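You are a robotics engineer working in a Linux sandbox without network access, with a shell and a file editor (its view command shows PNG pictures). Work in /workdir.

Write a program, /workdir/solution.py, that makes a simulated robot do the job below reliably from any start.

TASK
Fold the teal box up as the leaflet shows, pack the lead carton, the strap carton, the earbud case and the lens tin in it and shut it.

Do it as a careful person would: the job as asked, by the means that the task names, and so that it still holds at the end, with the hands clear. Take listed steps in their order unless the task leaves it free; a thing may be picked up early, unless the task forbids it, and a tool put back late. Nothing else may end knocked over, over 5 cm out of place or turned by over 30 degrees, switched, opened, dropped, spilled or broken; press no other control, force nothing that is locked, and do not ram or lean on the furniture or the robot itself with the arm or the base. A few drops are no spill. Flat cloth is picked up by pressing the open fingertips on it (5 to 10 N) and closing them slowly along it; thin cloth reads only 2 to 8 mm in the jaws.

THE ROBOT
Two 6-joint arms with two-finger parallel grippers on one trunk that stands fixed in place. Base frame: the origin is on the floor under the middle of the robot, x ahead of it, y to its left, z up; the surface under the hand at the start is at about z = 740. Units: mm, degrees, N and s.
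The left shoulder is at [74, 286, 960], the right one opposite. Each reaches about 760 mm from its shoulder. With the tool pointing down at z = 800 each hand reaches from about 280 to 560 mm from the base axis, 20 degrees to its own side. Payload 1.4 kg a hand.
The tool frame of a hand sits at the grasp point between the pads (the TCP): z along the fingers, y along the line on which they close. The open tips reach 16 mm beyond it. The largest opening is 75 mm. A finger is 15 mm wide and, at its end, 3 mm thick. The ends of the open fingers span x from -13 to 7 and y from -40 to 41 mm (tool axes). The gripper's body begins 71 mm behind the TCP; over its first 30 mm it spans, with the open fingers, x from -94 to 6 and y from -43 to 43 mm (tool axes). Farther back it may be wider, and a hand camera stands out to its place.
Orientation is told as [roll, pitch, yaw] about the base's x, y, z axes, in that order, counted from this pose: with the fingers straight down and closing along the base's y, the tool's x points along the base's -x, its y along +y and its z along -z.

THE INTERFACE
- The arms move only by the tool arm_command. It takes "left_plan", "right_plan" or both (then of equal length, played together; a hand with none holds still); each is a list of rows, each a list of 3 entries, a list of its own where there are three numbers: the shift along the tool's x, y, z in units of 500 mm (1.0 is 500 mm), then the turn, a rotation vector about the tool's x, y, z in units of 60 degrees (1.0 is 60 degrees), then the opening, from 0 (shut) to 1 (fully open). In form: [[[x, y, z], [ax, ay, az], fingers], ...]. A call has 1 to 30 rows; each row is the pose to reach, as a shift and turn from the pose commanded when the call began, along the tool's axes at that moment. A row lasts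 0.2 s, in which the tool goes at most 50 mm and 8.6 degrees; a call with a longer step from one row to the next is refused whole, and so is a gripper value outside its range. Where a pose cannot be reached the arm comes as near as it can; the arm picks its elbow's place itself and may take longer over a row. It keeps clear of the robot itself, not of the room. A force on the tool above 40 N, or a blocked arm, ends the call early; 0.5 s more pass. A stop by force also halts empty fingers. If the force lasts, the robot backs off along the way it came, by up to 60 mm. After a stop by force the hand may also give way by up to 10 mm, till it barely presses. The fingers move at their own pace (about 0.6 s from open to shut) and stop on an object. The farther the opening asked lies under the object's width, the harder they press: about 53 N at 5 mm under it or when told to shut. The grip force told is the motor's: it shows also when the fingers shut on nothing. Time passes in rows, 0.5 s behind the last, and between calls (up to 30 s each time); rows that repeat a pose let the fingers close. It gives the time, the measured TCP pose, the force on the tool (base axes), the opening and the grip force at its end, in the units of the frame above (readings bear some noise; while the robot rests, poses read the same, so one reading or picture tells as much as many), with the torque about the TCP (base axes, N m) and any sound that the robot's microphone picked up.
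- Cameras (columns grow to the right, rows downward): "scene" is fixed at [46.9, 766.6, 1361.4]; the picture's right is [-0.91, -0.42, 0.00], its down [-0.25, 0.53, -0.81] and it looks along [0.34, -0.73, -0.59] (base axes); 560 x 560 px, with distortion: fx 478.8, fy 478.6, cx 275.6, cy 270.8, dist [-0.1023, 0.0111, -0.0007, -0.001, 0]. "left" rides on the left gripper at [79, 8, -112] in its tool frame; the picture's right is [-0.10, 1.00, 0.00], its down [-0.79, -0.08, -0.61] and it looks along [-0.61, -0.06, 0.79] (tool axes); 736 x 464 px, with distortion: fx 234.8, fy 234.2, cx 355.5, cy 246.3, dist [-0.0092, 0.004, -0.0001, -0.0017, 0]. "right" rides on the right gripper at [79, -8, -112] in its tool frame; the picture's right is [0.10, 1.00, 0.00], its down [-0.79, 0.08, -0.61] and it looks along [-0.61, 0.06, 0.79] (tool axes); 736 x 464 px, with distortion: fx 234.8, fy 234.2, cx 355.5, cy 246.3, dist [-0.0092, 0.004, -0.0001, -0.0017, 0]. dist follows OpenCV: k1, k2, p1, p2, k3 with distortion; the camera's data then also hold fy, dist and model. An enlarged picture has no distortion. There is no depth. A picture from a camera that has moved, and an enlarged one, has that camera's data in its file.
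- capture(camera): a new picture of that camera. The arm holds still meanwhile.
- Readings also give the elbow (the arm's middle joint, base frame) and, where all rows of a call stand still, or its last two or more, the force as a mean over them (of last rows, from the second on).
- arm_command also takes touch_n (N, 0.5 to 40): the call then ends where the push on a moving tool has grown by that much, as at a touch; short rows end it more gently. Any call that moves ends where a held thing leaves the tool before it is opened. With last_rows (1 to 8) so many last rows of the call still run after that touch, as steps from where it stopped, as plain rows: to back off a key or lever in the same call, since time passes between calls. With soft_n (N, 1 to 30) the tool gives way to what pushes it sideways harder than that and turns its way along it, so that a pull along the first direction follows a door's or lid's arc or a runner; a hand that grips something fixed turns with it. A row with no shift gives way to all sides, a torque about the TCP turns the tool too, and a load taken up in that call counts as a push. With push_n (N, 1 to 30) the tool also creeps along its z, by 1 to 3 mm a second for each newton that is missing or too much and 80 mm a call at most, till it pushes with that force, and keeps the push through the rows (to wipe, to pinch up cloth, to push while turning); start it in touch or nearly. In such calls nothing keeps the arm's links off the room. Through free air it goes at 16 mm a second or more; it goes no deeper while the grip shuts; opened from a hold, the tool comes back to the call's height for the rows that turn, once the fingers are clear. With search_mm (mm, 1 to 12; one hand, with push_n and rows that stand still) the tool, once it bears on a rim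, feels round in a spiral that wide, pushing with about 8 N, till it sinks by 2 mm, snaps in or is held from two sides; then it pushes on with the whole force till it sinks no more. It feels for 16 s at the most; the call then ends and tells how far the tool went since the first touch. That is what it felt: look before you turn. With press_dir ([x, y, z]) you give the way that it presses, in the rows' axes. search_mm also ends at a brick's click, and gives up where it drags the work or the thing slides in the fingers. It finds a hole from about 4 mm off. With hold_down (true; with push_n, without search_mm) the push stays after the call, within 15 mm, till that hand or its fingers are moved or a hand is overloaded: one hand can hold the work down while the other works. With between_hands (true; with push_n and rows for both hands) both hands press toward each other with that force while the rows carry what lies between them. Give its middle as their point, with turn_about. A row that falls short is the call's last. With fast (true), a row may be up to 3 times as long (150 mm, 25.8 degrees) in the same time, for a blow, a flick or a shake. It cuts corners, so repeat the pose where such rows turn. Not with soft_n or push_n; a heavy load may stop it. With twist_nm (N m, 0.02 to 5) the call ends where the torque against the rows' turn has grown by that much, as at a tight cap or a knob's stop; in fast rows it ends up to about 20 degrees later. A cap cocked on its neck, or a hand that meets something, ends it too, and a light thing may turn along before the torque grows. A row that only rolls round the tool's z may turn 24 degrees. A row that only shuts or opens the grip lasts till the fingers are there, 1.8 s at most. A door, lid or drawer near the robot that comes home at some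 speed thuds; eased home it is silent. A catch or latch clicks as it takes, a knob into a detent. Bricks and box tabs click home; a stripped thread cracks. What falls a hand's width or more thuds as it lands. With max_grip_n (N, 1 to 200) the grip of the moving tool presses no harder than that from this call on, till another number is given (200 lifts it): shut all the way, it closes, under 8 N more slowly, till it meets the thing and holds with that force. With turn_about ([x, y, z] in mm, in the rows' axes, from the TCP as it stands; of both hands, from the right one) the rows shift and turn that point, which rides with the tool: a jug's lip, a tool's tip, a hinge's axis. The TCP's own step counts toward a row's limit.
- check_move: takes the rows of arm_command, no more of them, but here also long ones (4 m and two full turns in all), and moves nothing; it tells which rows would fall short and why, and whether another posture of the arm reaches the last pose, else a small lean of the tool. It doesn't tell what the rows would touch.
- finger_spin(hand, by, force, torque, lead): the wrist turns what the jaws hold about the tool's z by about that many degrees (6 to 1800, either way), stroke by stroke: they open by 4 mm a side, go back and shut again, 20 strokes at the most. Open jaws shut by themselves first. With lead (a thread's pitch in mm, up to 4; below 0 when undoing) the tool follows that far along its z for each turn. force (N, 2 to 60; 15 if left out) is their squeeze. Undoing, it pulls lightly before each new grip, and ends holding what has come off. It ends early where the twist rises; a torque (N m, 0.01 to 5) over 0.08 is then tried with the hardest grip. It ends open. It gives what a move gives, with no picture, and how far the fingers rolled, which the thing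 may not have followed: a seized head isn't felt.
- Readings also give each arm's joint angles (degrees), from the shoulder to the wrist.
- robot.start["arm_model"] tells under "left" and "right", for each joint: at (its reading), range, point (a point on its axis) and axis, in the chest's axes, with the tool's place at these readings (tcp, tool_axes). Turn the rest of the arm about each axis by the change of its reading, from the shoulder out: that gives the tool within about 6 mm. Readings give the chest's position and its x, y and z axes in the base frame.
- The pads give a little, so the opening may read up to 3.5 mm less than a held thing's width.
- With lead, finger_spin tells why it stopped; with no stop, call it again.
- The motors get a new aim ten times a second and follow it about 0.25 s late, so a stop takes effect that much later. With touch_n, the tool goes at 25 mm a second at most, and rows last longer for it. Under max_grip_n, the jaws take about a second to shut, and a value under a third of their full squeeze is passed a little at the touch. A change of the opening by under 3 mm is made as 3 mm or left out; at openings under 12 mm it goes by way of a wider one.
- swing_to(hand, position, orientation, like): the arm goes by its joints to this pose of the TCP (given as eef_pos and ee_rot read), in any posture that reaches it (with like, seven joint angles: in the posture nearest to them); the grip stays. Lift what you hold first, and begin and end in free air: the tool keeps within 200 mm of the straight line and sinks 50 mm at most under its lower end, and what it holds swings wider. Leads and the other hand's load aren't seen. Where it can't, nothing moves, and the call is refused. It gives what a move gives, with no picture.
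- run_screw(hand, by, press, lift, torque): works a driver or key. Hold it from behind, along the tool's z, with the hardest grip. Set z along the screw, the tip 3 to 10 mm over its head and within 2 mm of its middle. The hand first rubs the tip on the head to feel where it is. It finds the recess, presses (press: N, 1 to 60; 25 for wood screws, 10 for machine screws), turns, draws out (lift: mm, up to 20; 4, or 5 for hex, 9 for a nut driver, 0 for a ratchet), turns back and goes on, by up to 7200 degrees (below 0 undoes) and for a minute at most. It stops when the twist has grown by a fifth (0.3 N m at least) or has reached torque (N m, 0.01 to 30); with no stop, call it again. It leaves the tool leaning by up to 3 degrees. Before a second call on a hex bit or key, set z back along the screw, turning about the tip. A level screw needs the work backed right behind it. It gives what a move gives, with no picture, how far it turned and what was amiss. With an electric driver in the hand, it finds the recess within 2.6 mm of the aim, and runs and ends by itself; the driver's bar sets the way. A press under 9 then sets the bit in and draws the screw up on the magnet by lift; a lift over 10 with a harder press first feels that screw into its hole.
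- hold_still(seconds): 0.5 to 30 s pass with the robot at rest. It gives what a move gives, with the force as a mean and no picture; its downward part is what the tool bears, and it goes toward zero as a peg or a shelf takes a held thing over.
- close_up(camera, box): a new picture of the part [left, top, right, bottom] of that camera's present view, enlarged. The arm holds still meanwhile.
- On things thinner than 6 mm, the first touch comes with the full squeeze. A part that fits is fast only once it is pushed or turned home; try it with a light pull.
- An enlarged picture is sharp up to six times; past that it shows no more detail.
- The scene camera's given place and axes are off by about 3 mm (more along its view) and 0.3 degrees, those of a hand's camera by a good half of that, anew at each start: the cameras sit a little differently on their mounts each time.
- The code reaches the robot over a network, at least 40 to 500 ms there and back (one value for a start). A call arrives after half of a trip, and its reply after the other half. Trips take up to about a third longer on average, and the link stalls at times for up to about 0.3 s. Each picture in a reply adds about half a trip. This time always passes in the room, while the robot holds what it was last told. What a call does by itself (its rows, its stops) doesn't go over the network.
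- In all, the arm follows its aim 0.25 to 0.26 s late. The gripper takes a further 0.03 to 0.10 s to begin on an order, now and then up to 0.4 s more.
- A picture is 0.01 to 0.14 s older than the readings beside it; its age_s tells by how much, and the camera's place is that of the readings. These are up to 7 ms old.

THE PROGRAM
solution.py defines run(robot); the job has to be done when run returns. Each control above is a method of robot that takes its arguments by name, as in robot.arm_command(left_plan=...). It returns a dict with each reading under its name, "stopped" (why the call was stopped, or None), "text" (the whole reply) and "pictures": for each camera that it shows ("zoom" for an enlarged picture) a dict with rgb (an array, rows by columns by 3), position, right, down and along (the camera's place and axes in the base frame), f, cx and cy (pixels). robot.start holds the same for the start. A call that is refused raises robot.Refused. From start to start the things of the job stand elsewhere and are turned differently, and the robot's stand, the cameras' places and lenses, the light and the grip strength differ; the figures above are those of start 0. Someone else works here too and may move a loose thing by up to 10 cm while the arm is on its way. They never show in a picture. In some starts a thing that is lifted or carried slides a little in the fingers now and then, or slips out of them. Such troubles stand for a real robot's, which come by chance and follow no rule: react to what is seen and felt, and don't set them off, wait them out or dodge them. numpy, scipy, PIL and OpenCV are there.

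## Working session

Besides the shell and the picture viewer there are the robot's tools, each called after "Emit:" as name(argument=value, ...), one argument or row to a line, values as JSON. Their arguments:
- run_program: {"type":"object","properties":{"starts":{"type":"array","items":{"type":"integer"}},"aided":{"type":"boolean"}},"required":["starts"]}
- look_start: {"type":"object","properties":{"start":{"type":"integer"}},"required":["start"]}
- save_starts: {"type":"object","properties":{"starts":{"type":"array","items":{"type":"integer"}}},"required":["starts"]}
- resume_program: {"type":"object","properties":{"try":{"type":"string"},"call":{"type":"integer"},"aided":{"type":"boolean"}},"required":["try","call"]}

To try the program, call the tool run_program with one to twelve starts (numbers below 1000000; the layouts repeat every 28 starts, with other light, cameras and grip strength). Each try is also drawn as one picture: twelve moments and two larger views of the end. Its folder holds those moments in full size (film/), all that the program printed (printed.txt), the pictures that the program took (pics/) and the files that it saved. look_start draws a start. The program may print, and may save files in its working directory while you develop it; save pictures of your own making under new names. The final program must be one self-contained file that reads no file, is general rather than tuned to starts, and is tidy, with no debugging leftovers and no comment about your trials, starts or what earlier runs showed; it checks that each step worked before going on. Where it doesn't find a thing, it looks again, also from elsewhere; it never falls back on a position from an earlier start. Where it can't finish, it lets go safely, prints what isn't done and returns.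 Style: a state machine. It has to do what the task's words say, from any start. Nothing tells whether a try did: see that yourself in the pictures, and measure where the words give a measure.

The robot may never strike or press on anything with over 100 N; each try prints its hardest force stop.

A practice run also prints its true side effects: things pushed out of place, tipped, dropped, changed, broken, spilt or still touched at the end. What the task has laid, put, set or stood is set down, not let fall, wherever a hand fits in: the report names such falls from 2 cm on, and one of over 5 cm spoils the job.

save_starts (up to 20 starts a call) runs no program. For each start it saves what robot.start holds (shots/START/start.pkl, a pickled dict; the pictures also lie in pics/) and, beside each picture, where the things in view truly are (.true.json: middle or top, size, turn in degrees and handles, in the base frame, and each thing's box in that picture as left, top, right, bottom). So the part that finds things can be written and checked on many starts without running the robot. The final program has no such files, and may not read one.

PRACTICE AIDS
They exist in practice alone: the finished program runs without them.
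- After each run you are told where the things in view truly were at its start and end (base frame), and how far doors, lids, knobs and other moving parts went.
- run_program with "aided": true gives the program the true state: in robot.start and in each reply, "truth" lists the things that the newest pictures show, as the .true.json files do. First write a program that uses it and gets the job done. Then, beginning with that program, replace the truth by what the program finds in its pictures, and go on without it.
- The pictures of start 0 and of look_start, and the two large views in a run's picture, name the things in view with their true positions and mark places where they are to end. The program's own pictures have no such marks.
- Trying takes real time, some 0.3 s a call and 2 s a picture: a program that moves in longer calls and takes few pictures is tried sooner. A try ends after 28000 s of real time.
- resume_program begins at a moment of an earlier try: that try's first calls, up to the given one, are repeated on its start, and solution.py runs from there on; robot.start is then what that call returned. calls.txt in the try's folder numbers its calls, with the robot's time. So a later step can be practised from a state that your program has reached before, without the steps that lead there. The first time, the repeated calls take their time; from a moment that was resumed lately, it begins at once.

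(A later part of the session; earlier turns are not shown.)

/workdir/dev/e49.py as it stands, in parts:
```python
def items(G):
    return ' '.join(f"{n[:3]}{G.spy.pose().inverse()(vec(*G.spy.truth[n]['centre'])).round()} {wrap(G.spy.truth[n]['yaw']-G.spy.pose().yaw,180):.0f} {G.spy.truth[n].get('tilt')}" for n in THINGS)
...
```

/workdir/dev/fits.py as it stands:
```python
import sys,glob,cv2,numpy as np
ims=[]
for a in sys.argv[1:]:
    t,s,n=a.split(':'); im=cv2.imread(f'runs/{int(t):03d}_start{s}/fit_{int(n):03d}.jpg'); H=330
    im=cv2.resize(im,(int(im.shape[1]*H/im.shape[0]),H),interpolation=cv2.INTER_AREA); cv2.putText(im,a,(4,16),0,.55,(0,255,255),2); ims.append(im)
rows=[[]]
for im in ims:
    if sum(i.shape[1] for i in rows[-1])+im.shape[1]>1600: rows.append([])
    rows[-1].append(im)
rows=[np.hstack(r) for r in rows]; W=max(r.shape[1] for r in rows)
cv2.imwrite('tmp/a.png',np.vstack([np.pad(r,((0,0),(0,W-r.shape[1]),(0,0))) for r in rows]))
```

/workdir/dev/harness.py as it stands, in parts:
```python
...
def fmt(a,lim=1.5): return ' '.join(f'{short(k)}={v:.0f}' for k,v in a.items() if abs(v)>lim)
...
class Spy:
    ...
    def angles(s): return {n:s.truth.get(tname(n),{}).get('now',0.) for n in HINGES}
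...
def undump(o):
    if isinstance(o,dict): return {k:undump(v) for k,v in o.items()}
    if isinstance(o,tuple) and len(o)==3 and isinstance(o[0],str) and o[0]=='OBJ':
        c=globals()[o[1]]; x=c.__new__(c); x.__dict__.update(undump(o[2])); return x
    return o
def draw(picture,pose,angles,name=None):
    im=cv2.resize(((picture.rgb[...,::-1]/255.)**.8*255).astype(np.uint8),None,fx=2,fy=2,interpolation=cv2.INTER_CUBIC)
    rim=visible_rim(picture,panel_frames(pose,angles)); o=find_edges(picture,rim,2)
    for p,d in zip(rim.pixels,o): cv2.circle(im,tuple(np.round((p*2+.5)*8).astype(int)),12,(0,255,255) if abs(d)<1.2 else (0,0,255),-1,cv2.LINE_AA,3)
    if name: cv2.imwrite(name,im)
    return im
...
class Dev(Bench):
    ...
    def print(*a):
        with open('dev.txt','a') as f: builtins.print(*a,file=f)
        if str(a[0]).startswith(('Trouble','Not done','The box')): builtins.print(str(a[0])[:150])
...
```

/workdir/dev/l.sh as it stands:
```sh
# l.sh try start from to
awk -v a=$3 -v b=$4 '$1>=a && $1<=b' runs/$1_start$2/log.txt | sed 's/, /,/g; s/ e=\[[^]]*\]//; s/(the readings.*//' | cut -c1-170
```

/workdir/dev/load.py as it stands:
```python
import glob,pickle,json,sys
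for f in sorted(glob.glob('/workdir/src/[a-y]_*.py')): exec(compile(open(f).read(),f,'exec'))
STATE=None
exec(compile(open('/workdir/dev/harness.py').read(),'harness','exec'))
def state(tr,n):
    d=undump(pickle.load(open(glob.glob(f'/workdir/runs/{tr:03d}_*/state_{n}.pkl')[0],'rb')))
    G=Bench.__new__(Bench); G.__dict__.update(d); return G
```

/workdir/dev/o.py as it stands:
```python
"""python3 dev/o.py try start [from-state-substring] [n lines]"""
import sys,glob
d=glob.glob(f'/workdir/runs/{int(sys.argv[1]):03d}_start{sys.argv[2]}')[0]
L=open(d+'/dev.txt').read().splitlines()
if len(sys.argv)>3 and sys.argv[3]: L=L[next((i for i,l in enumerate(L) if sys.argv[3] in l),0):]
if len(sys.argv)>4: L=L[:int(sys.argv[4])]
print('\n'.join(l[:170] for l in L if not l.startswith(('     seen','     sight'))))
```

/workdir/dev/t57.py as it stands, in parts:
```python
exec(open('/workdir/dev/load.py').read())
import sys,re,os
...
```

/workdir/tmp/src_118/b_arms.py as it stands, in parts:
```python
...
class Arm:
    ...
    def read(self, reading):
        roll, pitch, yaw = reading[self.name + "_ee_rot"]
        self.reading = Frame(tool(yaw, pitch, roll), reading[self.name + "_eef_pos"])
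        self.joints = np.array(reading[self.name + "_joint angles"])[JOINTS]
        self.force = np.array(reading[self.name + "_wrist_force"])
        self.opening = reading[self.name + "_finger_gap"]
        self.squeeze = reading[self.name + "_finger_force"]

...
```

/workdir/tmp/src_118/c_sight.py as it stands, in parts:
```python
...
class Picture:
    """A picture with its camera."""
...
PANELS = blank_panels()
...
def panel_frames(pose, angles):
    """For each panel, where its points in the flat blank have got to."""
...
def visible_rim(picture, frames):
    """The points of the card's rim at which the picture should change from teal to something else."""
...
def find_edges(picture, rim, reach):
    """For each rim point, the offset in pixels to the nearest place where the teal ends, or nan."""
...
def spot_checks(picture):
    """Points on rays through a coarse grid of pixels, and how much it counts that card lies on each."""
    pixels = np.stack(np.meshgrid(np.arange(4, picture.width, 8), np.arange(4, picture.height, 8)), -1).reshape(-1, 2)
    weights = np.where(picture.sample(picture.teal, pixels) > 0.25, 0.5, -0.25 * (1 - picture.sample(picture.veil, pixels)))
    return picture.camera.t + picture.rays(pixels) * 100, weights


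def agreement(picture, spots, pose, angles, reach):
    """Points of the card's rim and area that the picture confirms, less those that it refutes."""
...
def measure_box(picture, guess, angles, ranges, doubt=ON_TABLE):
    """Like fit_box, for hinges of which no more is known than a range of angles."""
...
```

View /workdir/tmp/a.png

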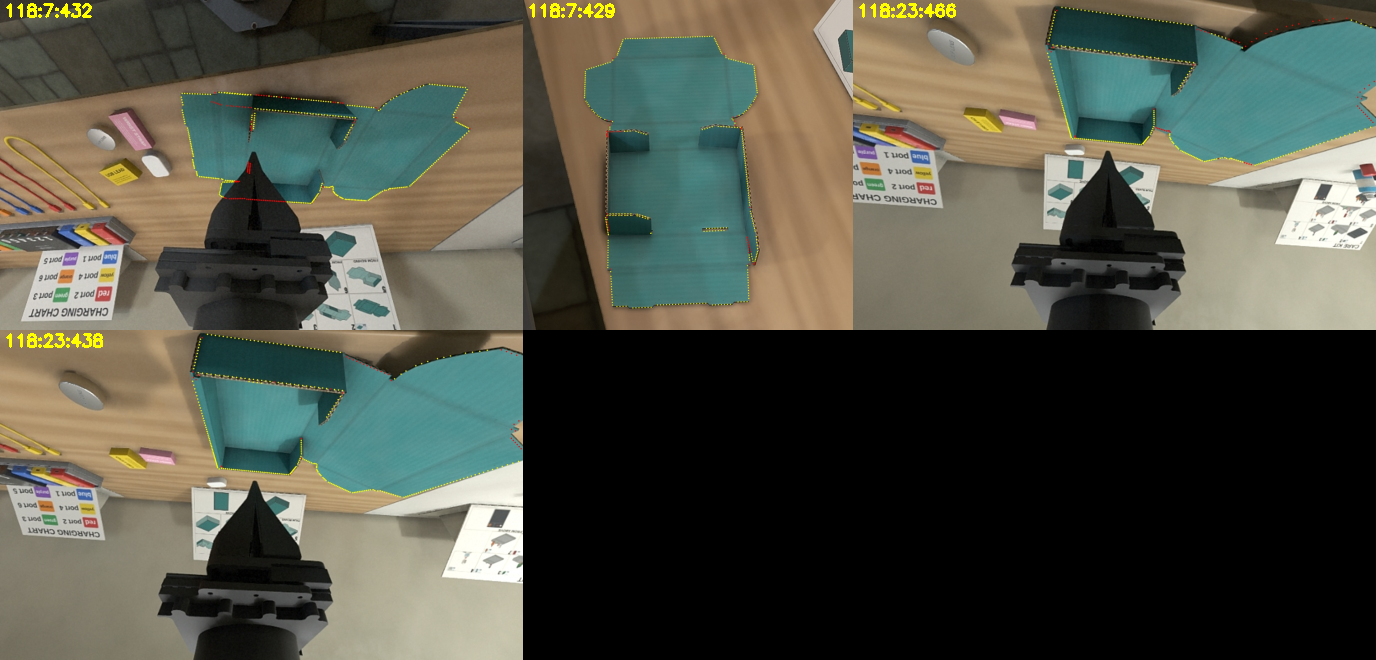

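```bash
cd /workdir && grep -H "left the tool" runs/118_*/log.txt | sed 's/runs.118_//; s/log.txt//; s/ p=.*F=/ F=/; s/q=.*stopped/ stopped/; s/: the held.*//' | cut -c1-120; sh dev/l.sh 118 23 392 412 | cut -c1-135
```

```text
start17/:795 l n=24 F=[-0.1, 0.1, 0.8] g=0.0,35.5  stopped in row 21 (left hand)
start23/:403 r n=7 F=[0.8, -0.3, 4.1] g=14.2,0.3  stopped in row 5 (right hand)
start3/:846 l n=7 F=[1.0, -0.5, -0.4] g=72.3,0.1  stopped in row 6 (left hand)
start8/:930 l n=7 F=[2.1, -1.7, -2.1] g=71.6,0.0  stopped in row 6 (left hand)
start9/:449 r n=3 F=[0.6, -0.4, 2.1] g=29.7,1.4  stopped in row 3 (right hand)
392 r n=29 p=[300.7,-124.7,874.6] r=[21.0,10.1,-4.0] F=[0.0,0.4,1.1] g=56.2,0.1 q=[ 20  18 113  49  67  26]  
393 r n=2 p=[298.7,-124.0,844.6] r=[21.0,10.6,-4.2] F=[0.2,0.7,2.6] g=56.2,0.1 q=[ 20  22 116  42  67  26]  
395 r n=2 p=[299.0,-122.0,823.8] r=[21.2,10.1,-4.1] F=[0.0,-0.1,2.1] g=56.2,0.1 q=[ 20  24 118  37  67  26]  
396 r n=2 p=[298.7,-120.0,823.5] r=[21.4,9.8,-4.0] F=[2.1,0.3,0.6] g=56.2,0.0 q=[ 21  24 118  37  67  26]  
397 r n=30 p=[308.0,-25.6,793.4] r=[12.2,10.3,-5.4] F=[-2.3,-1.7,4.4] g=50.4,0.6 q=[ 36  39 100  40  74  43]  
398 r n=5 p=[308.7,-26.9,785.5] r=[-0.5,10.8,-7.8] F=[-0.9,0.7,6.4] g=39.1,1.3 q=[39 46 88 53 82 47]  
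399 r n=3 p=[315.8,-18.5,780.1] r=[0.5,23.9,-7.6] F=[-5.5,-2.3,7.3] g=29.8,1.4 q=[36 59 72 67 73 41]  
400 r n=6 p=[313.8,-28.3,781.1] r=[0.3,24.6,-7.4] F=[1.8,2.2,0.6] g=8.1,46.9 q=[35 58 73 67 73 40]  
402 r n=3 p=[313.8,-26.5,781.7] r=[1.1,24.7,-7.1] F=[0.8,0.6,0.4] g=13.8,3.2 q=[35 58 73 67 73 40]  
403 r n=7 p=[312.8,-27.6,780.9] r=[1.2,24.8,-5.9] F=[0.8,-0.3,4.1] g=14.2,0.3 q=[36 58 73 67 73 39] stopped in row 5 (right hand): the 
404 r n=4 p=[313.5,-28.5,776.1] r=[1.1,24.7,-6.1] F=[-2.2,-0.1,21.2] g=12.9,0.5 q=[35 58 74 66 73 39]  
405 r n=10 p=[313.7,-27.8,775.0] r=[1.2,24.7,-6.1] F=[-2.2,-0.7,21.6] g=12.8,0.1 q=[35 59 74 66 73 39]  ['heard: click,click']
406 r n=4 p=[310.4,-31.0,770.1] r=[0.1,25.5,-6.5] F=[-1.4,-0.8,28.2] g=16.6,0.1 q=[35 59 74 66 73 39]  
408 r n=11 p=[315.0,-27.8,836.9] r=[0.9,24.4,-6.4] F=[-0.3,-0.9,-1.4] g=25.6,0.2 q=[35 52 70 76 73 39]  
409 r n=3 p=[315.2,-28.9,867.7] r=[0.9,24.3,-6.4] F=[0.2,-0.6,-1.3] g=25.6,0.0 q=[35 50 67 81 73 39]  
410 r n=30 p=[331.6,-49.5,1490.5] r=[173.3,-61.8,-128.8] F=[0.0,-1.4,-1.7] g=25.6,0.0 q=[41 -9 62  9 88  5]  
411 r n=4 p=[252.8,-127.6,1578.5] r=[-180.0,-42.1,-137.8] F=[0.0,-0.9,1.3] g=25.6,0.1 q=[ 41 -18  62  -2  89   1]  
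```

```bash
cd /workdir && cat > dev/v.py <<'E'
"""errors of the close measures in a run"""
import sys,glob,re,collections,numpy as np
E=collections.defaultdict(list); bad=[]
for d in sorted(glob.glob(f'/workdir/runs/{sys.argv[1]}_start*')):
    st=''
    for l in open(d+'/dev.txt'):
        if l.startswith('=='): st=l[3:l.index('[')].strip()
        m=re.match(r'\[(\d+)\] V (\d+) ([\d.]+) (.*)\| off(.*)',l)
        if m:
            for n,a,b,q in re.findall(r'(\w+)=(-?\d+)/(-?\d+)(\??)',m[4]):
                if n=='top': continue
                e=int(a)-int(b)
                if not q or n not in('lid',): E[st,n].append(e)
                if abs(e)>9 and not(q and n in('LW','RW','flap') and st.startswith('shut')): bad.append(f"{d.split('start')[1]}:{m[1]} {st[-14:]} {n}={a}/{b}{q} s{m[3]}")
for (st,n),v in E.items(): print(f'{st[-18:]:18} {n:5} n={len(v):2} med {np.median(v):4.0f} [{min(v)},{max(v)}]',end=' | ' if 1 else '\n')
print(); print('; '.join(bad))
E
python3 dev/v.py 118; echo; python3 dev/o.py 118 17 "shut the" 30
```

```text
the near side wall LS    n=17 med   -1 [-3,1] | the near side wall LFE   n=17 med    2 [0,4] | the near side wall LBE   n=17 med    0 [-4,2] |  the far side wall RS    n=12 med    2 [0,2] |  the far side wall RFE   n=12 med    0 [-1,1] |  the far side wall RBE   n=12 med   -3 [-4,-2] | e near back ear in LBE   n=12 med    0 [-1,11] | he far back ear in RBE   n=12 med    2 [-1,3] |  near front ear in LFE   n=21 med    0 [-88,18] | e far front ear in RFE   n=12 med    0 [-2,8] | old the front wall front n=15 med   -3 [-5,4] | old the front wall inner n=15 med    2 [-6,13] | ock the front wall front n=19 med   -2 [-4,0] | ock the front wall inner n=19 med   -6 [-72,16] | ease the back wall front n=15 med   -2 [-3,0] | ease the back wall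 back  n=15 med    0 [-7,2] | aise the back wall front n=13 med   -2 [-3,0] | aise the back wall back  n=13 med   -2 [-9,1] | aise the back wall lid   n= 9 med    2 [-1,8] | fold the near wing front n=22 med   -2 [-28,-1] | fold the near wing back  n=22 med   -0 [-10,5] | fold the near wing lid   n=11 med    2 [-3,6] | fold the near wing LW    n=22 med    0 [-54,20] | fold the far wing  front n=10 med   -2 [-2,-1] | fold the far wing  back  n=10 med   -1 [-3,2] | fold the far wing  lid   n= 9 med    2 [-2,5] | fold the far wing  RW    n=10 med    3 [-1,5] | fold the flap      front n=10 med   -2 [-3,-1] | fold the flap      back  n=10 med    0 [-4,2] | fold the flap      flap  n=10 med   -8 [-14,-4] | pack the things    front n=15 med   -2 [-2,-1] | pack the things    back  n=15 med    0 [-5,2] | shut the lid       back  n=24 med    0 [-31,24] | shut the lid       lid   n=20 med    0 [-5,3] | shut the lid       flap  n=24 med   -1 [-61,27] | shut the lid       LW    n=24 med   -1 [-31,15] | shut the lid       RW    n=24 med    8 [-29,16] | fold the flap      lid   n= 6 med    0 [-1,7] | pack the things    lid   n= 5 med    0 [-3,5] | turn the box round RS    n= 1 med   -1 [-1,-1] | 
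1:464 the front wall inner=105/93 s0.94; 1:807 shut the lid flap=60/85 s0.89; 1:807 shut the lid RW=104/88 s0.89; 14:365 r front ear in LFE=106/88 s0.95; 14:537 the front wall inner=108/92 s0.87; 14:916 shut the lid flap=58/85 s0.85; 14:916 shut the lid RW=104/88 s0.85; 16:475 r front ear in LFE=100/88 s0.93; 16:680 the front wall inner=43/30 s0.88; 16:751 the front wall inner=20/92 s0.83; 16:845  the near wing LW=110/90 s0.74; 16:1134 shut the lid flap=58/85 s0.92; 16:1134 shut the lid RW=98/88 s0.92; 17:235 ar back ear in LBE=98/87 s0.93; 17:319 r front ear in LFE=74/88 s0.93; 17:470 the front wall inner=70/94 s0.94; 17:610 fold the flap flap=48/58? s0.92; 17:779 shut the lid LW=58/89 s0.82; 17:809  the near wing LW=56/89 s0.98; 17:839  the near wing LW=30/84? s0.74; 17:1004 shut the lid back=17/48? s0.23; 17:1004 shut the lid lid=11/29? s0.23; 2:511 the front wall inner=108/93 s0.81; 2:650 fold the flap flap=48/58? s0.86; 2:820 shut the lid flap=58/85 s0.89; 23:419 the front wall inner=106/93 s0.90; 23:466  the back wall lid=9/-3? s0.84; 23:589  the near wing front=62/90? s0.29; 23:593  the near wing front=64/90? s0.24; 23:593  the near wing back=19/29? s0.24; 25:570 the front wall inner=38/50 s0.90; 25:634 the front wall inner=104/93 s0.90; 25:1082 shut the lid flap=58/85 s0.90; 3:495 the front wall inner=52/62 s0.87; 3:858 shut the lid flap=58/85 s0.88; 5:517 the front wall inner=66/92 s0.96; 5:656 fold the flap flap=50/60? s0.84; 5:858 shut the lid flap=58/85 s0.90; 7:432 r front ear in LFE=0/88 s0.97; 7:471 r front ear in LFE=0/88 s0.97; 7:510 r front ear in LFE=0/88 s0.97; 7:549 r front ear in LFE=0/88 s0.99; 7:588 r front ear in LFE=0/88 s0.97; 7:621 r front ear in LFE=0/88 s0.97; 7:660 r front ear in LFE=0/88 s0.98; 7:699 r front ear in LFE=0/88 s0.97; 8:626 the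 front wall inner=107/93 s0.84; 8:943 shut the lid flap=56/85 s0.85; 9:434 the front wall inner=45/60 s0.85; 9:469 the front wall inner=68/93 s0.90; 9:516  the back wall lid=7/-3? s0.80; 9:675 fold the flap flap=45/59? s0.83; 9:919 shut the lid back=69/45? s0.66; 9:919 shut the lid lid=4/29? s0.66

== shut the lid [752] t=1902
[765] r 33 0.40 lid=52 flap=64 | true front=90 top=86 inner=93 back=90 lid=50 LW=89 LFE=90 LBE=90 RFE=90 RBE=90 [436 -31 741] 2.0 
Trouble in 'shut the lid': the right hand does not see the box as expected.
[776] S 0.68 [418 -53] 3 err [ 3. 10.] -2 back=78 lid=79 flap=76 LW=80 RW=94 | off 
[779] V 271 0.82 back=46/47 lid=27/26 flap=56/58 LW=58/89 RW=90/89? | off 
== fold the near wing [780] t=2005
     left wing 58.0 152.0 -8.0
Trouble in 'fold the near wing': a move ended early: stopped in row 21 (left hand): the held thing left the tool; the commanded pose is now the measured one.
[806] S 0.71 [495 -48] 14 err [3. 9.] -1 front=74 back=50 lid=12 LW=89 | off 
[809] V 309 0.98 front=88/90 back=39/39 lid=23/22 LW=56/89 top=83/84 | off 
== fold the near wing [810] t=2081
Trouble in 'fold the near wing': the left hand has not got the card between its pads.
[839] V 190 0.74 front=87/90? back=33/28? lid=20/25? LW=30/84? top=83/83? | off 
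[839] S 0.74 [497 -53] 13 err [4. 6.] -2 front=87 back=33 lid=20 LW=30 | off 
[842] V 326 0.94 front=88/90 back=31/28 lid=22/25 LW=84/84 top=83/83 | off 
== shut the lid [843] t=2164
[858] S 0.66 [425 -44] 0 err [ 5. -3.] -1  | off 
[881] r 39 0.40 lid=56 flap=58 | true front=90 top=86 inner=93 back=90 lid=54 flap=57 LFE=90 LBE=90 RFE=90 RBE=90 [437 -27 741] 1.0 
Trouble in 'shut the lid': the right hand does not see the box as expected.
[892] S 0.58 [417 -47] 4 err [ 2. 11.] -2 back=73 lid=77 flap=82 LW=80 RW=90 | off 
[895] V 287 0.78 back=51/47 lid=24/28 flap=60/57 LW=86/87 RW=98/89? | off 
== shut the lid [896] t=2324
[909] r 32 0.49 lid=84 flap=76 | true front=90 top=86 inner=93 back=90 lid=54 flap=57 LFE=90 LBE=90 RFE=90 RBE=90 [432 -43 741] 6.0 
Trouble in 'shut the lid': the right hand does not see the box as expected.
[920] S 0.60 [412 -61] 7 err [3. 9.] -3 back=92 lid=77 flap=90 LW=44 RW=88 | off 
[923] V 282 0.79 back=51/47 lid=25/29 flap=59/57 LW=86/87 RW=96/89? | off 
== shut the lid [924] t=2423
```

```bash
cd /workdir && for s in 1 9; do python3 dev/o.py 118 $s "shut the" 40 | grep " r \|==" | cut -c1-110; done; python3 dev/fits.py 118:17:765 118:17:881 118:17:909 118:17:779 118:17:809 118:16:845
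```

```text
== shut the lid [738] t=1871
[752] r 33 0.69 lid=57 flap=56 | true lid=52 flap=59
== shut the lid [767] t=1984
[780] r 55 0.85 lid=59 flap=58 | true lid=54 flap=59
[782] r 104 0.90 lid=60 flap=60 | true lid=58 flap=59
[784] r 145 0.94 lid=64 flap=60 | true lid=62 flap=59
[790] r 118 0.98 lid=83 flap=90 | true lid=83 flap=93
== end [808] t=2148
== shut the lid [860] t=2070
[874] r 56 0.77 lid=60 flap=50 | true lid=52 flap=59
[876] r 31 0.65 lid=60 flap=58 | true lid=54 flap=59
== shut the lid [891] t=2177
[904] r 35 0.66 lid=60 flap=55 | true lid=56 flap=58
== shut the lid [923] t=2306
[962] r 73 0.83 lid=60 flap=59 | true lid=56 flap=58
[964] r 89 0.83 lid=62 flap=58 | true lid=58 flap=58
[970] r 114 0.98 lid=80 flap=94 | true lid=80 flap=93
== end [985] t=2482
```

View /workdir/tmp/a.png

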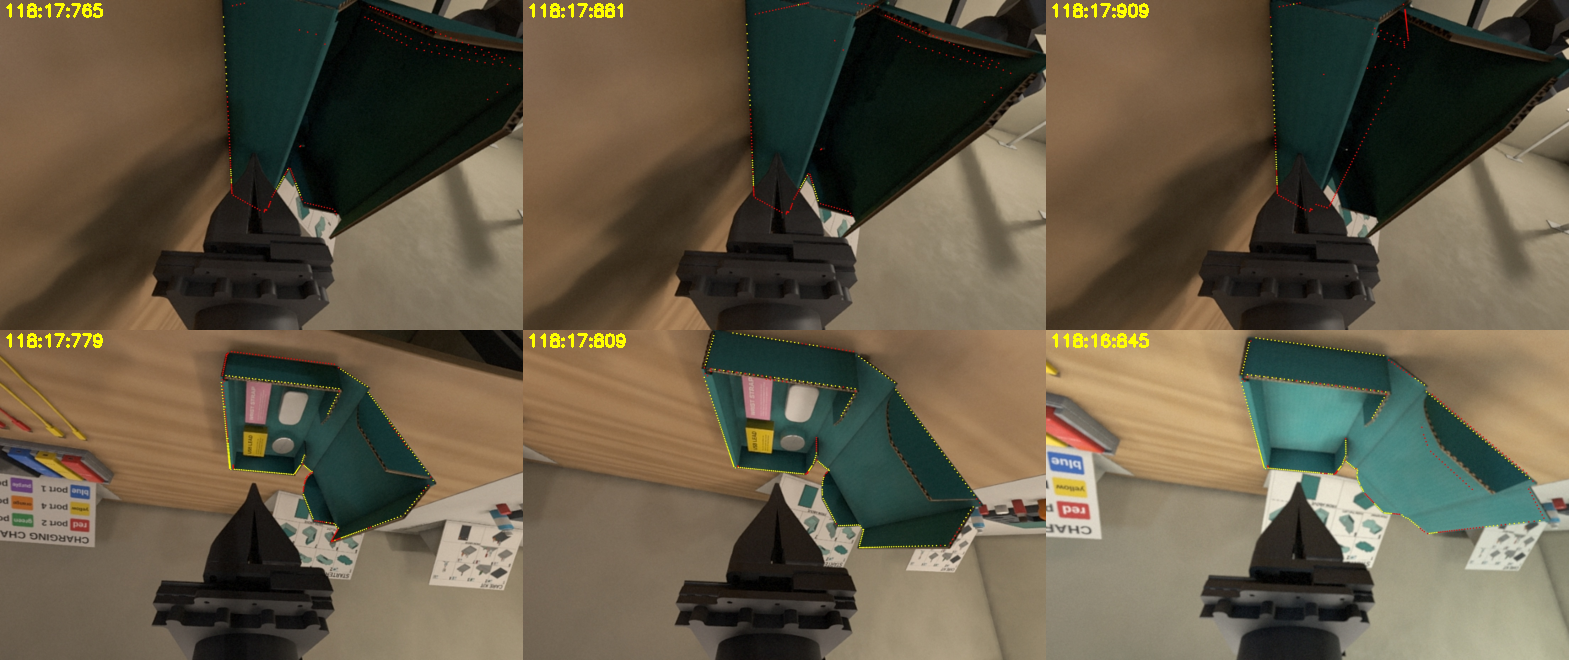

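```bash
cd /workdir && cat > dev/t58.py <<'E'
"""merit curves: t58.py try:start:n hinge lo hi"""
exec(open('/workdir/dev/load.py').read())
import sys
t,s,n=sys.argv[1].split(':'); f=glob.glob(f'runs/{int(t):03d}_start{s}/[vl]*_{int(n):03d}.pkl')[-1]
d=undump(pickle.load(open(f,'rb'))); P=Picture(d['data']); P.camera=d['camera']; name=sys.argv[2]
fit=measure_box(P,d['pose'],d['angles'],d['ranges']); print(fmt({k:fit.angles[k] for k in d['ranges']},-1),'| exp',fmt({k:d['angles'][k] for k in d['ranges']},-1),'| true',fmt({k:d['truth'][k] for k in d['ranges']},-1),fit.matched,round(fit.share,2))
sp=spot_checks(P); out=[]
for a in range(int(sys.argv[3]),int(sys.argv[4]),4):
    A={**fit.angles,name:a}; rim=visible_rim(P,panel_frames(fit.pose,A)); k=rim.panel==list(PANELS).index(name); o=find_edges(P,rim,3)[k]
    out.append(f'{a}:{agreement(P,sp,fit.pose,A,3):.0f}({(~np.isnan(o)).sum()}/{k.sum()})')
print(' '.join(out))
im=draw(P,fit.pose,{**fit.angles,name:d['truth'][name]}); cv2.imwrite('tmp/a.png',im)
E
python3 dev/t58.py 118:17:779 "left wing" 46 106; python3 dev/t58.py 118:16:845 "left wing" 54 114;  python3 dev/t58.py 118:17:809 "left wing" 46 106
```

```text
back=46 lid=27 flap=56 LW=58 RW=90 | exp back=88 lid=60 flap=50 LW=88 RW=93 | true back=47 lid=26 flap=58 LW=89 RW=89 271 0.82
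46:495(2/38) 50:501(3/35) 54:518(0/0) 58:551(0/9) 62:501(0/39) 66:485(0/69) 70:487(0/66) 74:488(0/63) 78:491(0/58) 82:491(0/57) 86:494(3/57) 90:519(23/57) 94:517(23/56) 98:519(15/54) 102:513(18/52)
front=89 back=39 lid=7 LW=110 | exp front=90 back=37 lid=9 LW=89 | true front=90 back=42 lid=3 LW=90 276 0.74
54:717(0/23) 58:740(0/0) 62:711(0/50) 66:698(0/75) 70:698(0/74) 74:699(0/71) 78:704(2/66) 82:708(3/60) 86:717(8/56) 90:741(25/56) 94:710(1/56) 98:717(0/56) 102:711(0/53) 106:714(0/53) 110:748(0/51)
front=88 back=39 lid=23 LW=56 | exp front=90 back=46 lid=27 LW=58 | true front=90 back=39 lid=22 LW=89 309 0.98
46:659(2/39) 50:666(4/39) 54:685(0/0) 58:689(0/15) 62:660(0/56) 66:653(0/68) 70:654(0/68) 74:654(0/68) 78:654(0/68) 82:656(2/68) 86:666(7/68) 90:693(22/53) 94:662(0/52) 98:671(0/50) 102:664(2/50)
```

View /workdir/tmp/a.png

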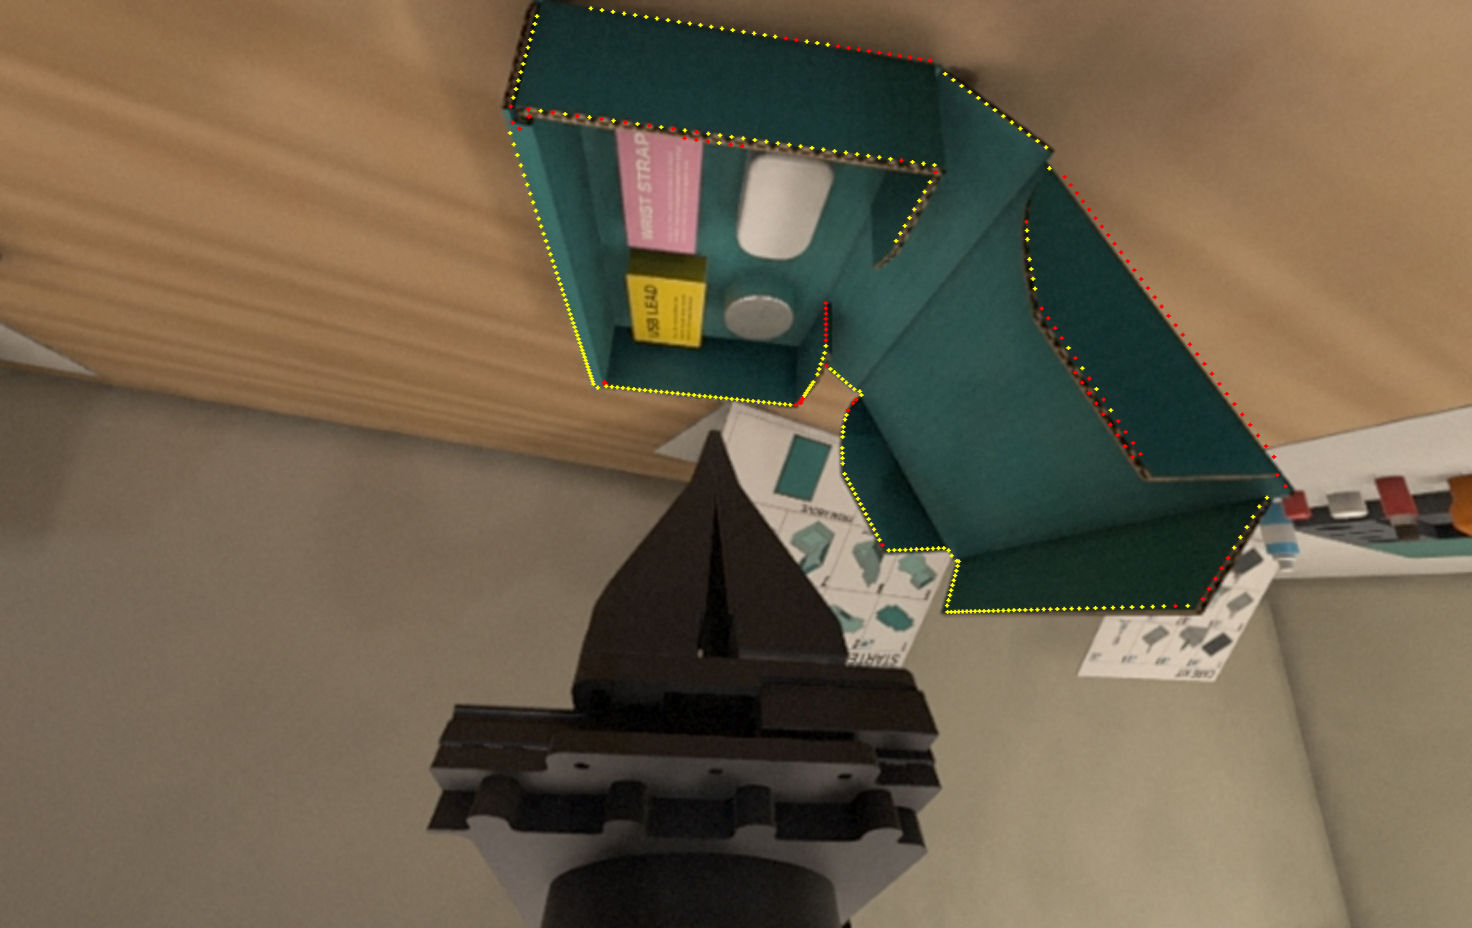

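```bash
cd /workdir; ls; wc -l src/*; cat src/b_arms.py
```

```text
dev
pics
runs
shots
solution.py
src
start0
tmp
   108 src/a_geom.py
   289 src/b_arms.py
   456 src/c_sight.py
   278 src/d_bench.py
   610 src/e_folds.py
   239 src/f_things.py
   109 src/g_shut.py
   115 src/h_job.py
  2204 total
# -------------------------------------------------------------------- arms

JOINTS = [0, 1, 3, 4, 5, 6]                       # the readings that belong to moving joints
JOINT_PLAY = vec(0.27, 1.05, 0.8, 0.78, 0.78, 0.75)  # degrees by which friction holds a joint back
JOINT_SAG = vec(0.0, 0.1, 0.17, 0.05, 0.1, 0.0)
JOINT_STIFFNESS = vec(80, 80, 80, 11, 11, 11)     # N m / rad
STRAIGHT_ELBOW = 30.0
SPARE = vec(5, 5, 26, 6, 6, 6)                    # joint travel that a plan leaves unused
MOST_BEND = vec(105, 23)                          # mm and degrees by which a command may lead the tool
HULL = vec((0, 0, 0), (79, 0, -112), (-60, 0, -90), (0, 0, -185))   # TCP, camera, gripper, wrist
STAND = vec(205, 180, 230, 200)                   # how near in x these may come to the robot's stand
PARKED = vec(42, -15, 60, 0, 90, 0)               # high up, out of the scene camera's view
TIP = 16.0                                        # fingertips beyond the TCP
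OPEN = 75.0

# A way point: the middle between the fingertips, the tool axes, the opening, the force that the
# hand is to exert and its point of attack seen from that middle. None keeps the last value.
At = namedtuple("At", "tip R gap push lever", defaults=(None, None, None, None, ZERO))


class Chain:
    """Kinematics of one arm, from the model that the robot tells."""

    def __init__(self, model, chest):
        self.zero = np.array(model["at"])[JOINTS]
        self.offsets = np.zeros(6)      # by which the joints truly stand beyond their readings
        self.low, self.high = np.array(model["range"], float)[JOINTS].T
        self.low[2] = STRAIGHT_ELBOW
        self.points = chest(np.array(model["point"])[JOINTS])
        self.axes = np.array([unit(chest.R @ a) for a in np.array(model["axis"])[JOINTS]])
        axes = Rotation.from_matrix(np.array(model["tool_axes"]).T).as_matrix()
        self.tcp = chest @ Frame(axes, model["tcp"])

    def forward(self, q):
        """The TCP's frame, and each joint's point and axis."""
        R, t, points, axes = np.eye(3), ZERO, [], []
        for point, axis, angle in zip(self.points, self.axes, q + self.offsets - self.zero):
            points.append(R @ point + t)
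            axes.append(R @ axis)
            Q = from_rotvec(axis * angle)
            R, t = R @ Q, t + R @ (point - Q @ point)
        return Frame(R, t) @ self.tcp, np.array(points), np.array(axes)

    def as_read(self, q):
        """The TCP's frame as the robot itself reckons it."""
        return self.forward(q - self.offsets)[0]

    def bend(self, q, load):
        """By how much the command has to lead the joints, for the fingertips to exert a load."""
        tcp, points, axes = self.forward(q)
        torque = np.cross(axes, (tcp(W * TIP) - points) / 1000) @ load[:3] + axes @ load[3:]
        bend = np.degrees(torque / JOINT_STIFFNESS)
        return bend / max(1.0, *(apart(tcp, self.forward(q + bend)[0]) / MOST_BEND))

    def inverse(self, goal, q, margin=1.0):
        """Joint angles near q for a TCP frame, and how far they miss it."""
        for _ in range(30):
            tcp, points, axes = self.forward(q)
            miss = np.r_[goal.t - tcp.t, np.radians(to_rotvec(goal.R @ tcp.R.T)) * 200]
            if np.linalg.norm(miss) < 0.1:
                break
            J = np.vstack([np.cross(axes, tcp.t - points).T, axes.T * 200])
            step = np.degrees(np.linalg.solve(J.T @ J + 25 * np.eye(6), J.T @ miss))
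            q = np.clip(q + step * min(1, 20 / np.abs(step).max()), self.low + margin, self.high - np.minimum(margin, 6))
        return q, np.linalg.norm(miss)

    def solve(self, goal, margin=1.0):
        """Like inverse, from the usual elbow-up posture."""
        shoulder = self.points[0]
        bearing = heading(goal.t - shoulder)
        roll = wrap(heading(goal.R[:, 1]) - 90 - bearing)
        mirror = np.sign(shoulder[1])
        return self.inverse(goal, vec(-mirror * bearing, 40, 95, 35, 90, np.clip(mirror * roll, -110, 110)), margin)


class Arm:
    """One arm: what it is meant to do, what it was told, and what it reads."""

    def __init__(self, name, reading):
        self.name = name
        chest = Frame(np.array(reading["chest axes"]).T, reading["chest position"])
        self.chain = Chain(reading["arm_model"][name], chest)
        self.gap = OPEN
        self.read(reading)
        self.told, self.astray = self.reading, False
        self.start_over()

    def read(self, reading):
        roll, pitch, yaw = reading[self.name + "_ee_rot"]
        self.reading = Frame(tool(yaw, pitch, roll), reading[self.name + "_eef_pos"])
        self.joints = np.array(reading[self.name + "_joint angles"])[JOINTS]
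        self.force = np.array(reading[self.name + "_wrist_force"])
        self.opening = reading[self.name + "_finger_gap"]
        self.squeeze = reading[self.name + "_finger_force"]

    def start_over(self):
        self.aim = self.joints
        self.sense, self.trim, self.load = np.zeros(6), np.zeros(6), np.zeros(6)

    def correction(self):
        """What turns a pose that the robot tells for this hand into the true one."""
        return self.chain.forward(self.joints)[0] @ self.chain.as_read(self.joints).inverse()

    def tip_in(self, frame):
        """The frame of the fingertips' middle, as measured, in the given frame."""
        return frame.inverse() @ self.correction() @ self.reading @ Frame(t=W * TIP)

    def aim_in(self, frame):
        return frame.inverse() @ self.chain.forward(self.aim)[0] @ Frame(t=W * TIP)

    @staticmethod
    def tcp_for(frame, tip, R):
        return frame @ Frame(R, tip - TIP * R[:, 2])

    @staticmethod
    def load_for(frame, at):
        return np.r_[frame.R @ at.push, frame.R @ np.cross(at.lever, at.push) / 1000]

    def row(self, q, load, gap):
        """The pose to tell so that the soft, sticky joints come to q and exert the load."""
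        self.sense = np.clip(self.sense + (q - self.aim) / 0.12, -1, 1)
        self.aim, self.load, self.gap = q, load, gap
        told = q + JOINT_PLAY * self.sense - JOINT_SAG + self.trim + self.chain.bend(q, load)
        return self.chain.as_read(np.clip(told, self.chain.low + 0.5, self.chain.high - 0.5)), gap

    def stations(self, frame, way):
        """Fingertip frame, load and opening: now and at each way point."""
        result = [(self.aim_in(frame), self.load, self.gap)]
        for at in way:
            now, load, gap = result[-1]
            if at.push is not None:
                load = self.load_for(frame, at)
            result.append((Frame(now.R if at.R is None else at.R, now.t if at.tip is None else at.tip),
                           load, gap if at.gap is None else at.gap))
        return result

    def along(self, frame, stations, counts):
        """Joint angles, loads and openings for straight lines between the stations."""
        q, steps = self.aim, []
        for (now, load, gap), (goal, new_load, new_gap), count in zip(stations, stations[1:], counts):
            for s in np.arange(1, count + 1) / count:
                tip = between(now, goal, s)
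                q, miss = self.chain.inverse(self.tcp_for(frame, tip.t, tip.R), q)
                if miss > 6:
                    raise Trouble(f"the {self.name} hand cannot reach {frame(tip.t).round()}")
                steps.append((q, load + s * (new_load - load), gap + s * (new_gap - gap) if new_gap else 0.0))
        return steps

    def reaches(self, frame, way):
        """Whether all way points are in reach, clear of the stand and with some joint travel to spare."""
        for at in way:
            goal = self.tcp_for(frame, at.tip, at.R)
            if not self.clear(goal):
                return False
            q, miss = self.chain.solve(goal, SPARE)
            if at.push is not None:
                goal = self.chain.forward(q + self.chain.bend(q, self.load_for(frame, at)))[0]
            if miss > 1 or not self.clear(goal):
                return False
        return True

    @staticmethod
    def clear(tcp):
        x, _, z = tcp(HULL).T
        return (x + 0.4 * np.maximum(812 - z, 0) > STAND).all()

    def across(self, frame, at):
        """The same for a swing by the joints, through free air."""
        goal = self.tcp_for(frame, at.tip, at.R)
        q, miss = self.chain.solve(goal)
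        if miss > 6:
            raise Trouble(f"the {self.name} hand cannot reach {goal.t.round()}")
        return self.by_joints(q, self.gap if at.gap is None else at.gap)

    def by_joints(self, q, gap):
        count = int(np.ceil(max(np.abs(q - self.aim) / vec(4, 4, 4, 6, 6, 7)) + 1e-6))
        return [(self.aim + s * (q - self.aim), np.zeros(6), gap) for s in np.arange(1, count + 1) / count]


class Arms:
    """Sends the motions of both arms and takes their pictures."""

    def __init__(self, robot):
        self.robot = robot
        self.left, self.right = (Arm(name, robot.start) for name in HANDS)
        self.scene_correction = WORLD
        self.clicks = 0

    def call(self, control, **arguments):
        try:
            reply = getattr(self.robot, control)(**arguments)
        except self.robot.Refused as refusal:
            raise Trouble(f"the robot refused: {refusal}") from None
        if "left_eef_pos" in reply:
            self.left.read(reply)
            self.right.read(reply)
        self.clicks += str(reply.get("heard")).count("click")
        return reply

    def move(self, frame, ways, speed=20.0, spin=6.0, **options):
        """Lead the arms of the dict through their way points, in step; speeds are per row."""
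        stations = {arm: arm.stations(frame, way) for arm, way in ways.items()}
        counts = np.ones(max(map(len, ways.values())), int)
        for own in stations.values():
            for k, ((now, load, _), (goal, new_load, _)) in enumerate(zip(own, own[1:])):
                shift, swing = apart(now, goal)
                rows = max(shift / speed, swing / spin, np.linalg.norm((new_load - load)[:3]) / 5)
                counts[k] = max(counts[k], np.ceil(rows - 1e-3))
        self.play({arm: arm.along(frame, own, counts) for arm, own in stations.items()}, **options)

    def swing(self, frame, goals):
        self.play({arm: arm.across(frame, at) for arm, at in goals.items()})

    def settle(self, arm):
        """Take out what the joints' friction has left of a move."""
        miss = arm.aim - arm.joints
        off = np.abs(miss) > vec(0.12, 0.12, 0.15, 0.35, 0.35, 0.6)
        if off.any():
            onward = off & (miss * arm.sense > 0.9 * np.abs(miss))
            arm.trim = np.where(onward, miss, 0.0)
            arm.sense = np.where(off, np.sign(miss), arm.sense)
            self.play({arm: [(arm.aim, arm.load, arm.gap)] * 2})
            arm.trim = np.zeros(6)

    def play(self, steps, **options):
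        """Send the steps; that card slips from between open fingers is no reason to stop."""
        rows = self.short_rows({arm: [arm.row(*step) for step in own] for arm, own in self.eased(steps).items()})
        for _ in range(len(rows) // 30 + 4):
            part, plans = rows[:30], {}
            for arm in steps:
                back = arm.told.inverse()
                plans[arm.name + "_plan"] = [[(back(pose.t) / 500).tolist(), (to_rotvec(back.R @ pose.R) / 60).tolist(),
                                              float(np.clip(gap / OPEN, 0, 1))]
                                             for pose, gap in (row[arm] for row in part)]
            reply = self.call("arm_command", **plans, **options)
            why = reply["stopped"] or next((line for line in reply["text"].splitlines() if "out of reach" in line), None)
            for arm in steps:
                arm.told = arm.reading if why else part[-1][arm][0]
                arm.astray |= bool(why)
            slip = re.search(r"row (\d+) \((\w+) hand\): the held thing left", why or "")
            if slip and getattr(self, slip[2]).opening > 6 and getattr(self, slip[2]).gap > 6:
                rows = self.short_rows({arm: [row[arm] for row in rows[min(int(slip[1]), len(part)) - 1:]] for arm in steps})
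            elif why:
                break
            else:
                rows = rows[30:]
            if not rows:
                return
        raise Trouble(f"a move ended early: {why}")

    def anchor(self, arm):
        """Tell the arm its pose outright, so that both agree on it after a move that ended early."""
        roll, pitch, yaw = Rotation.from_matrix(arm.told.R @ TOOL_DOWN).as_euler("xyz", degrees=True)
        arm.astray = False
        self.call("swing_to", hand=arm.name, position=arm.told.t.tolist(), orientation=[roll, pitch, yaw])

    @staticmethod
    def eased(steps):
        """The steps, divided where a stretched arm would move its joints fast under a load."""
        last, result = {arm: (arm.aim, arm.load) for arm in steps}, {arm: [] for arm in steps}
        for k in range(max(map(len, steps.values()))):
            goal = {arm: own[min(k, len(own) - 1)] for arm, own in steps.items()}
            count = 1 + int(max(np.abs(q - last[arm][0])[1:3].max() / np.interp(q[2], (60, 100), (1.0, 3.5))
                                * (np.linalg.norm(load[:3]) > 8) for arm, (q, load, _) in goal.items()))
            for arm, (q, load, gap) in goal.items():
                result[arm] += [(q + s * (last[arm][0] - q), load + s * (last[arm][1] - load), gap)
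                                for s in np.arange(count)[::-1] / count]
                last[arm] = q, load
        return result

    @staticmethod
    def short_rows(poses):
        """Rows for all arms together, none longer than the robot takes them."""
        last, rows = {arm: arm.told for arm in poses}, []
        for k in range(max(map(len, poses.values()))):
            goal = {arm: own[min(k, len(own) - 1)] for arm, own in poses.items()}
            count = int(np.max([vec(*apart(last[arm], goal[arm][0])) / (48, 8.4) for arm in poses])) + 1
            rows += [{arm: (between(last[arm], pose, s), gap) for arm, (pose, gap) in goal.items()}
                     for s in np.arange(1, count + 1) / count]
            last = {arm: pose for arm, (pose, _) in goal.items()}
        return rows

    def picture(self, camera, box=None):
        if box is None:
            picture = Picture(self.call("capture", camera=camera)["pictures"][camera])
        else:
            picture = Picture(self.call("close_up", camera=camera, box=[float(b) for b in box])["pictures"]["zoom"])
        picture.camera = (getattr(self, camera).correction() if camera in HANDS else self.scene_correction) @ picture.camera
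        return picture
```

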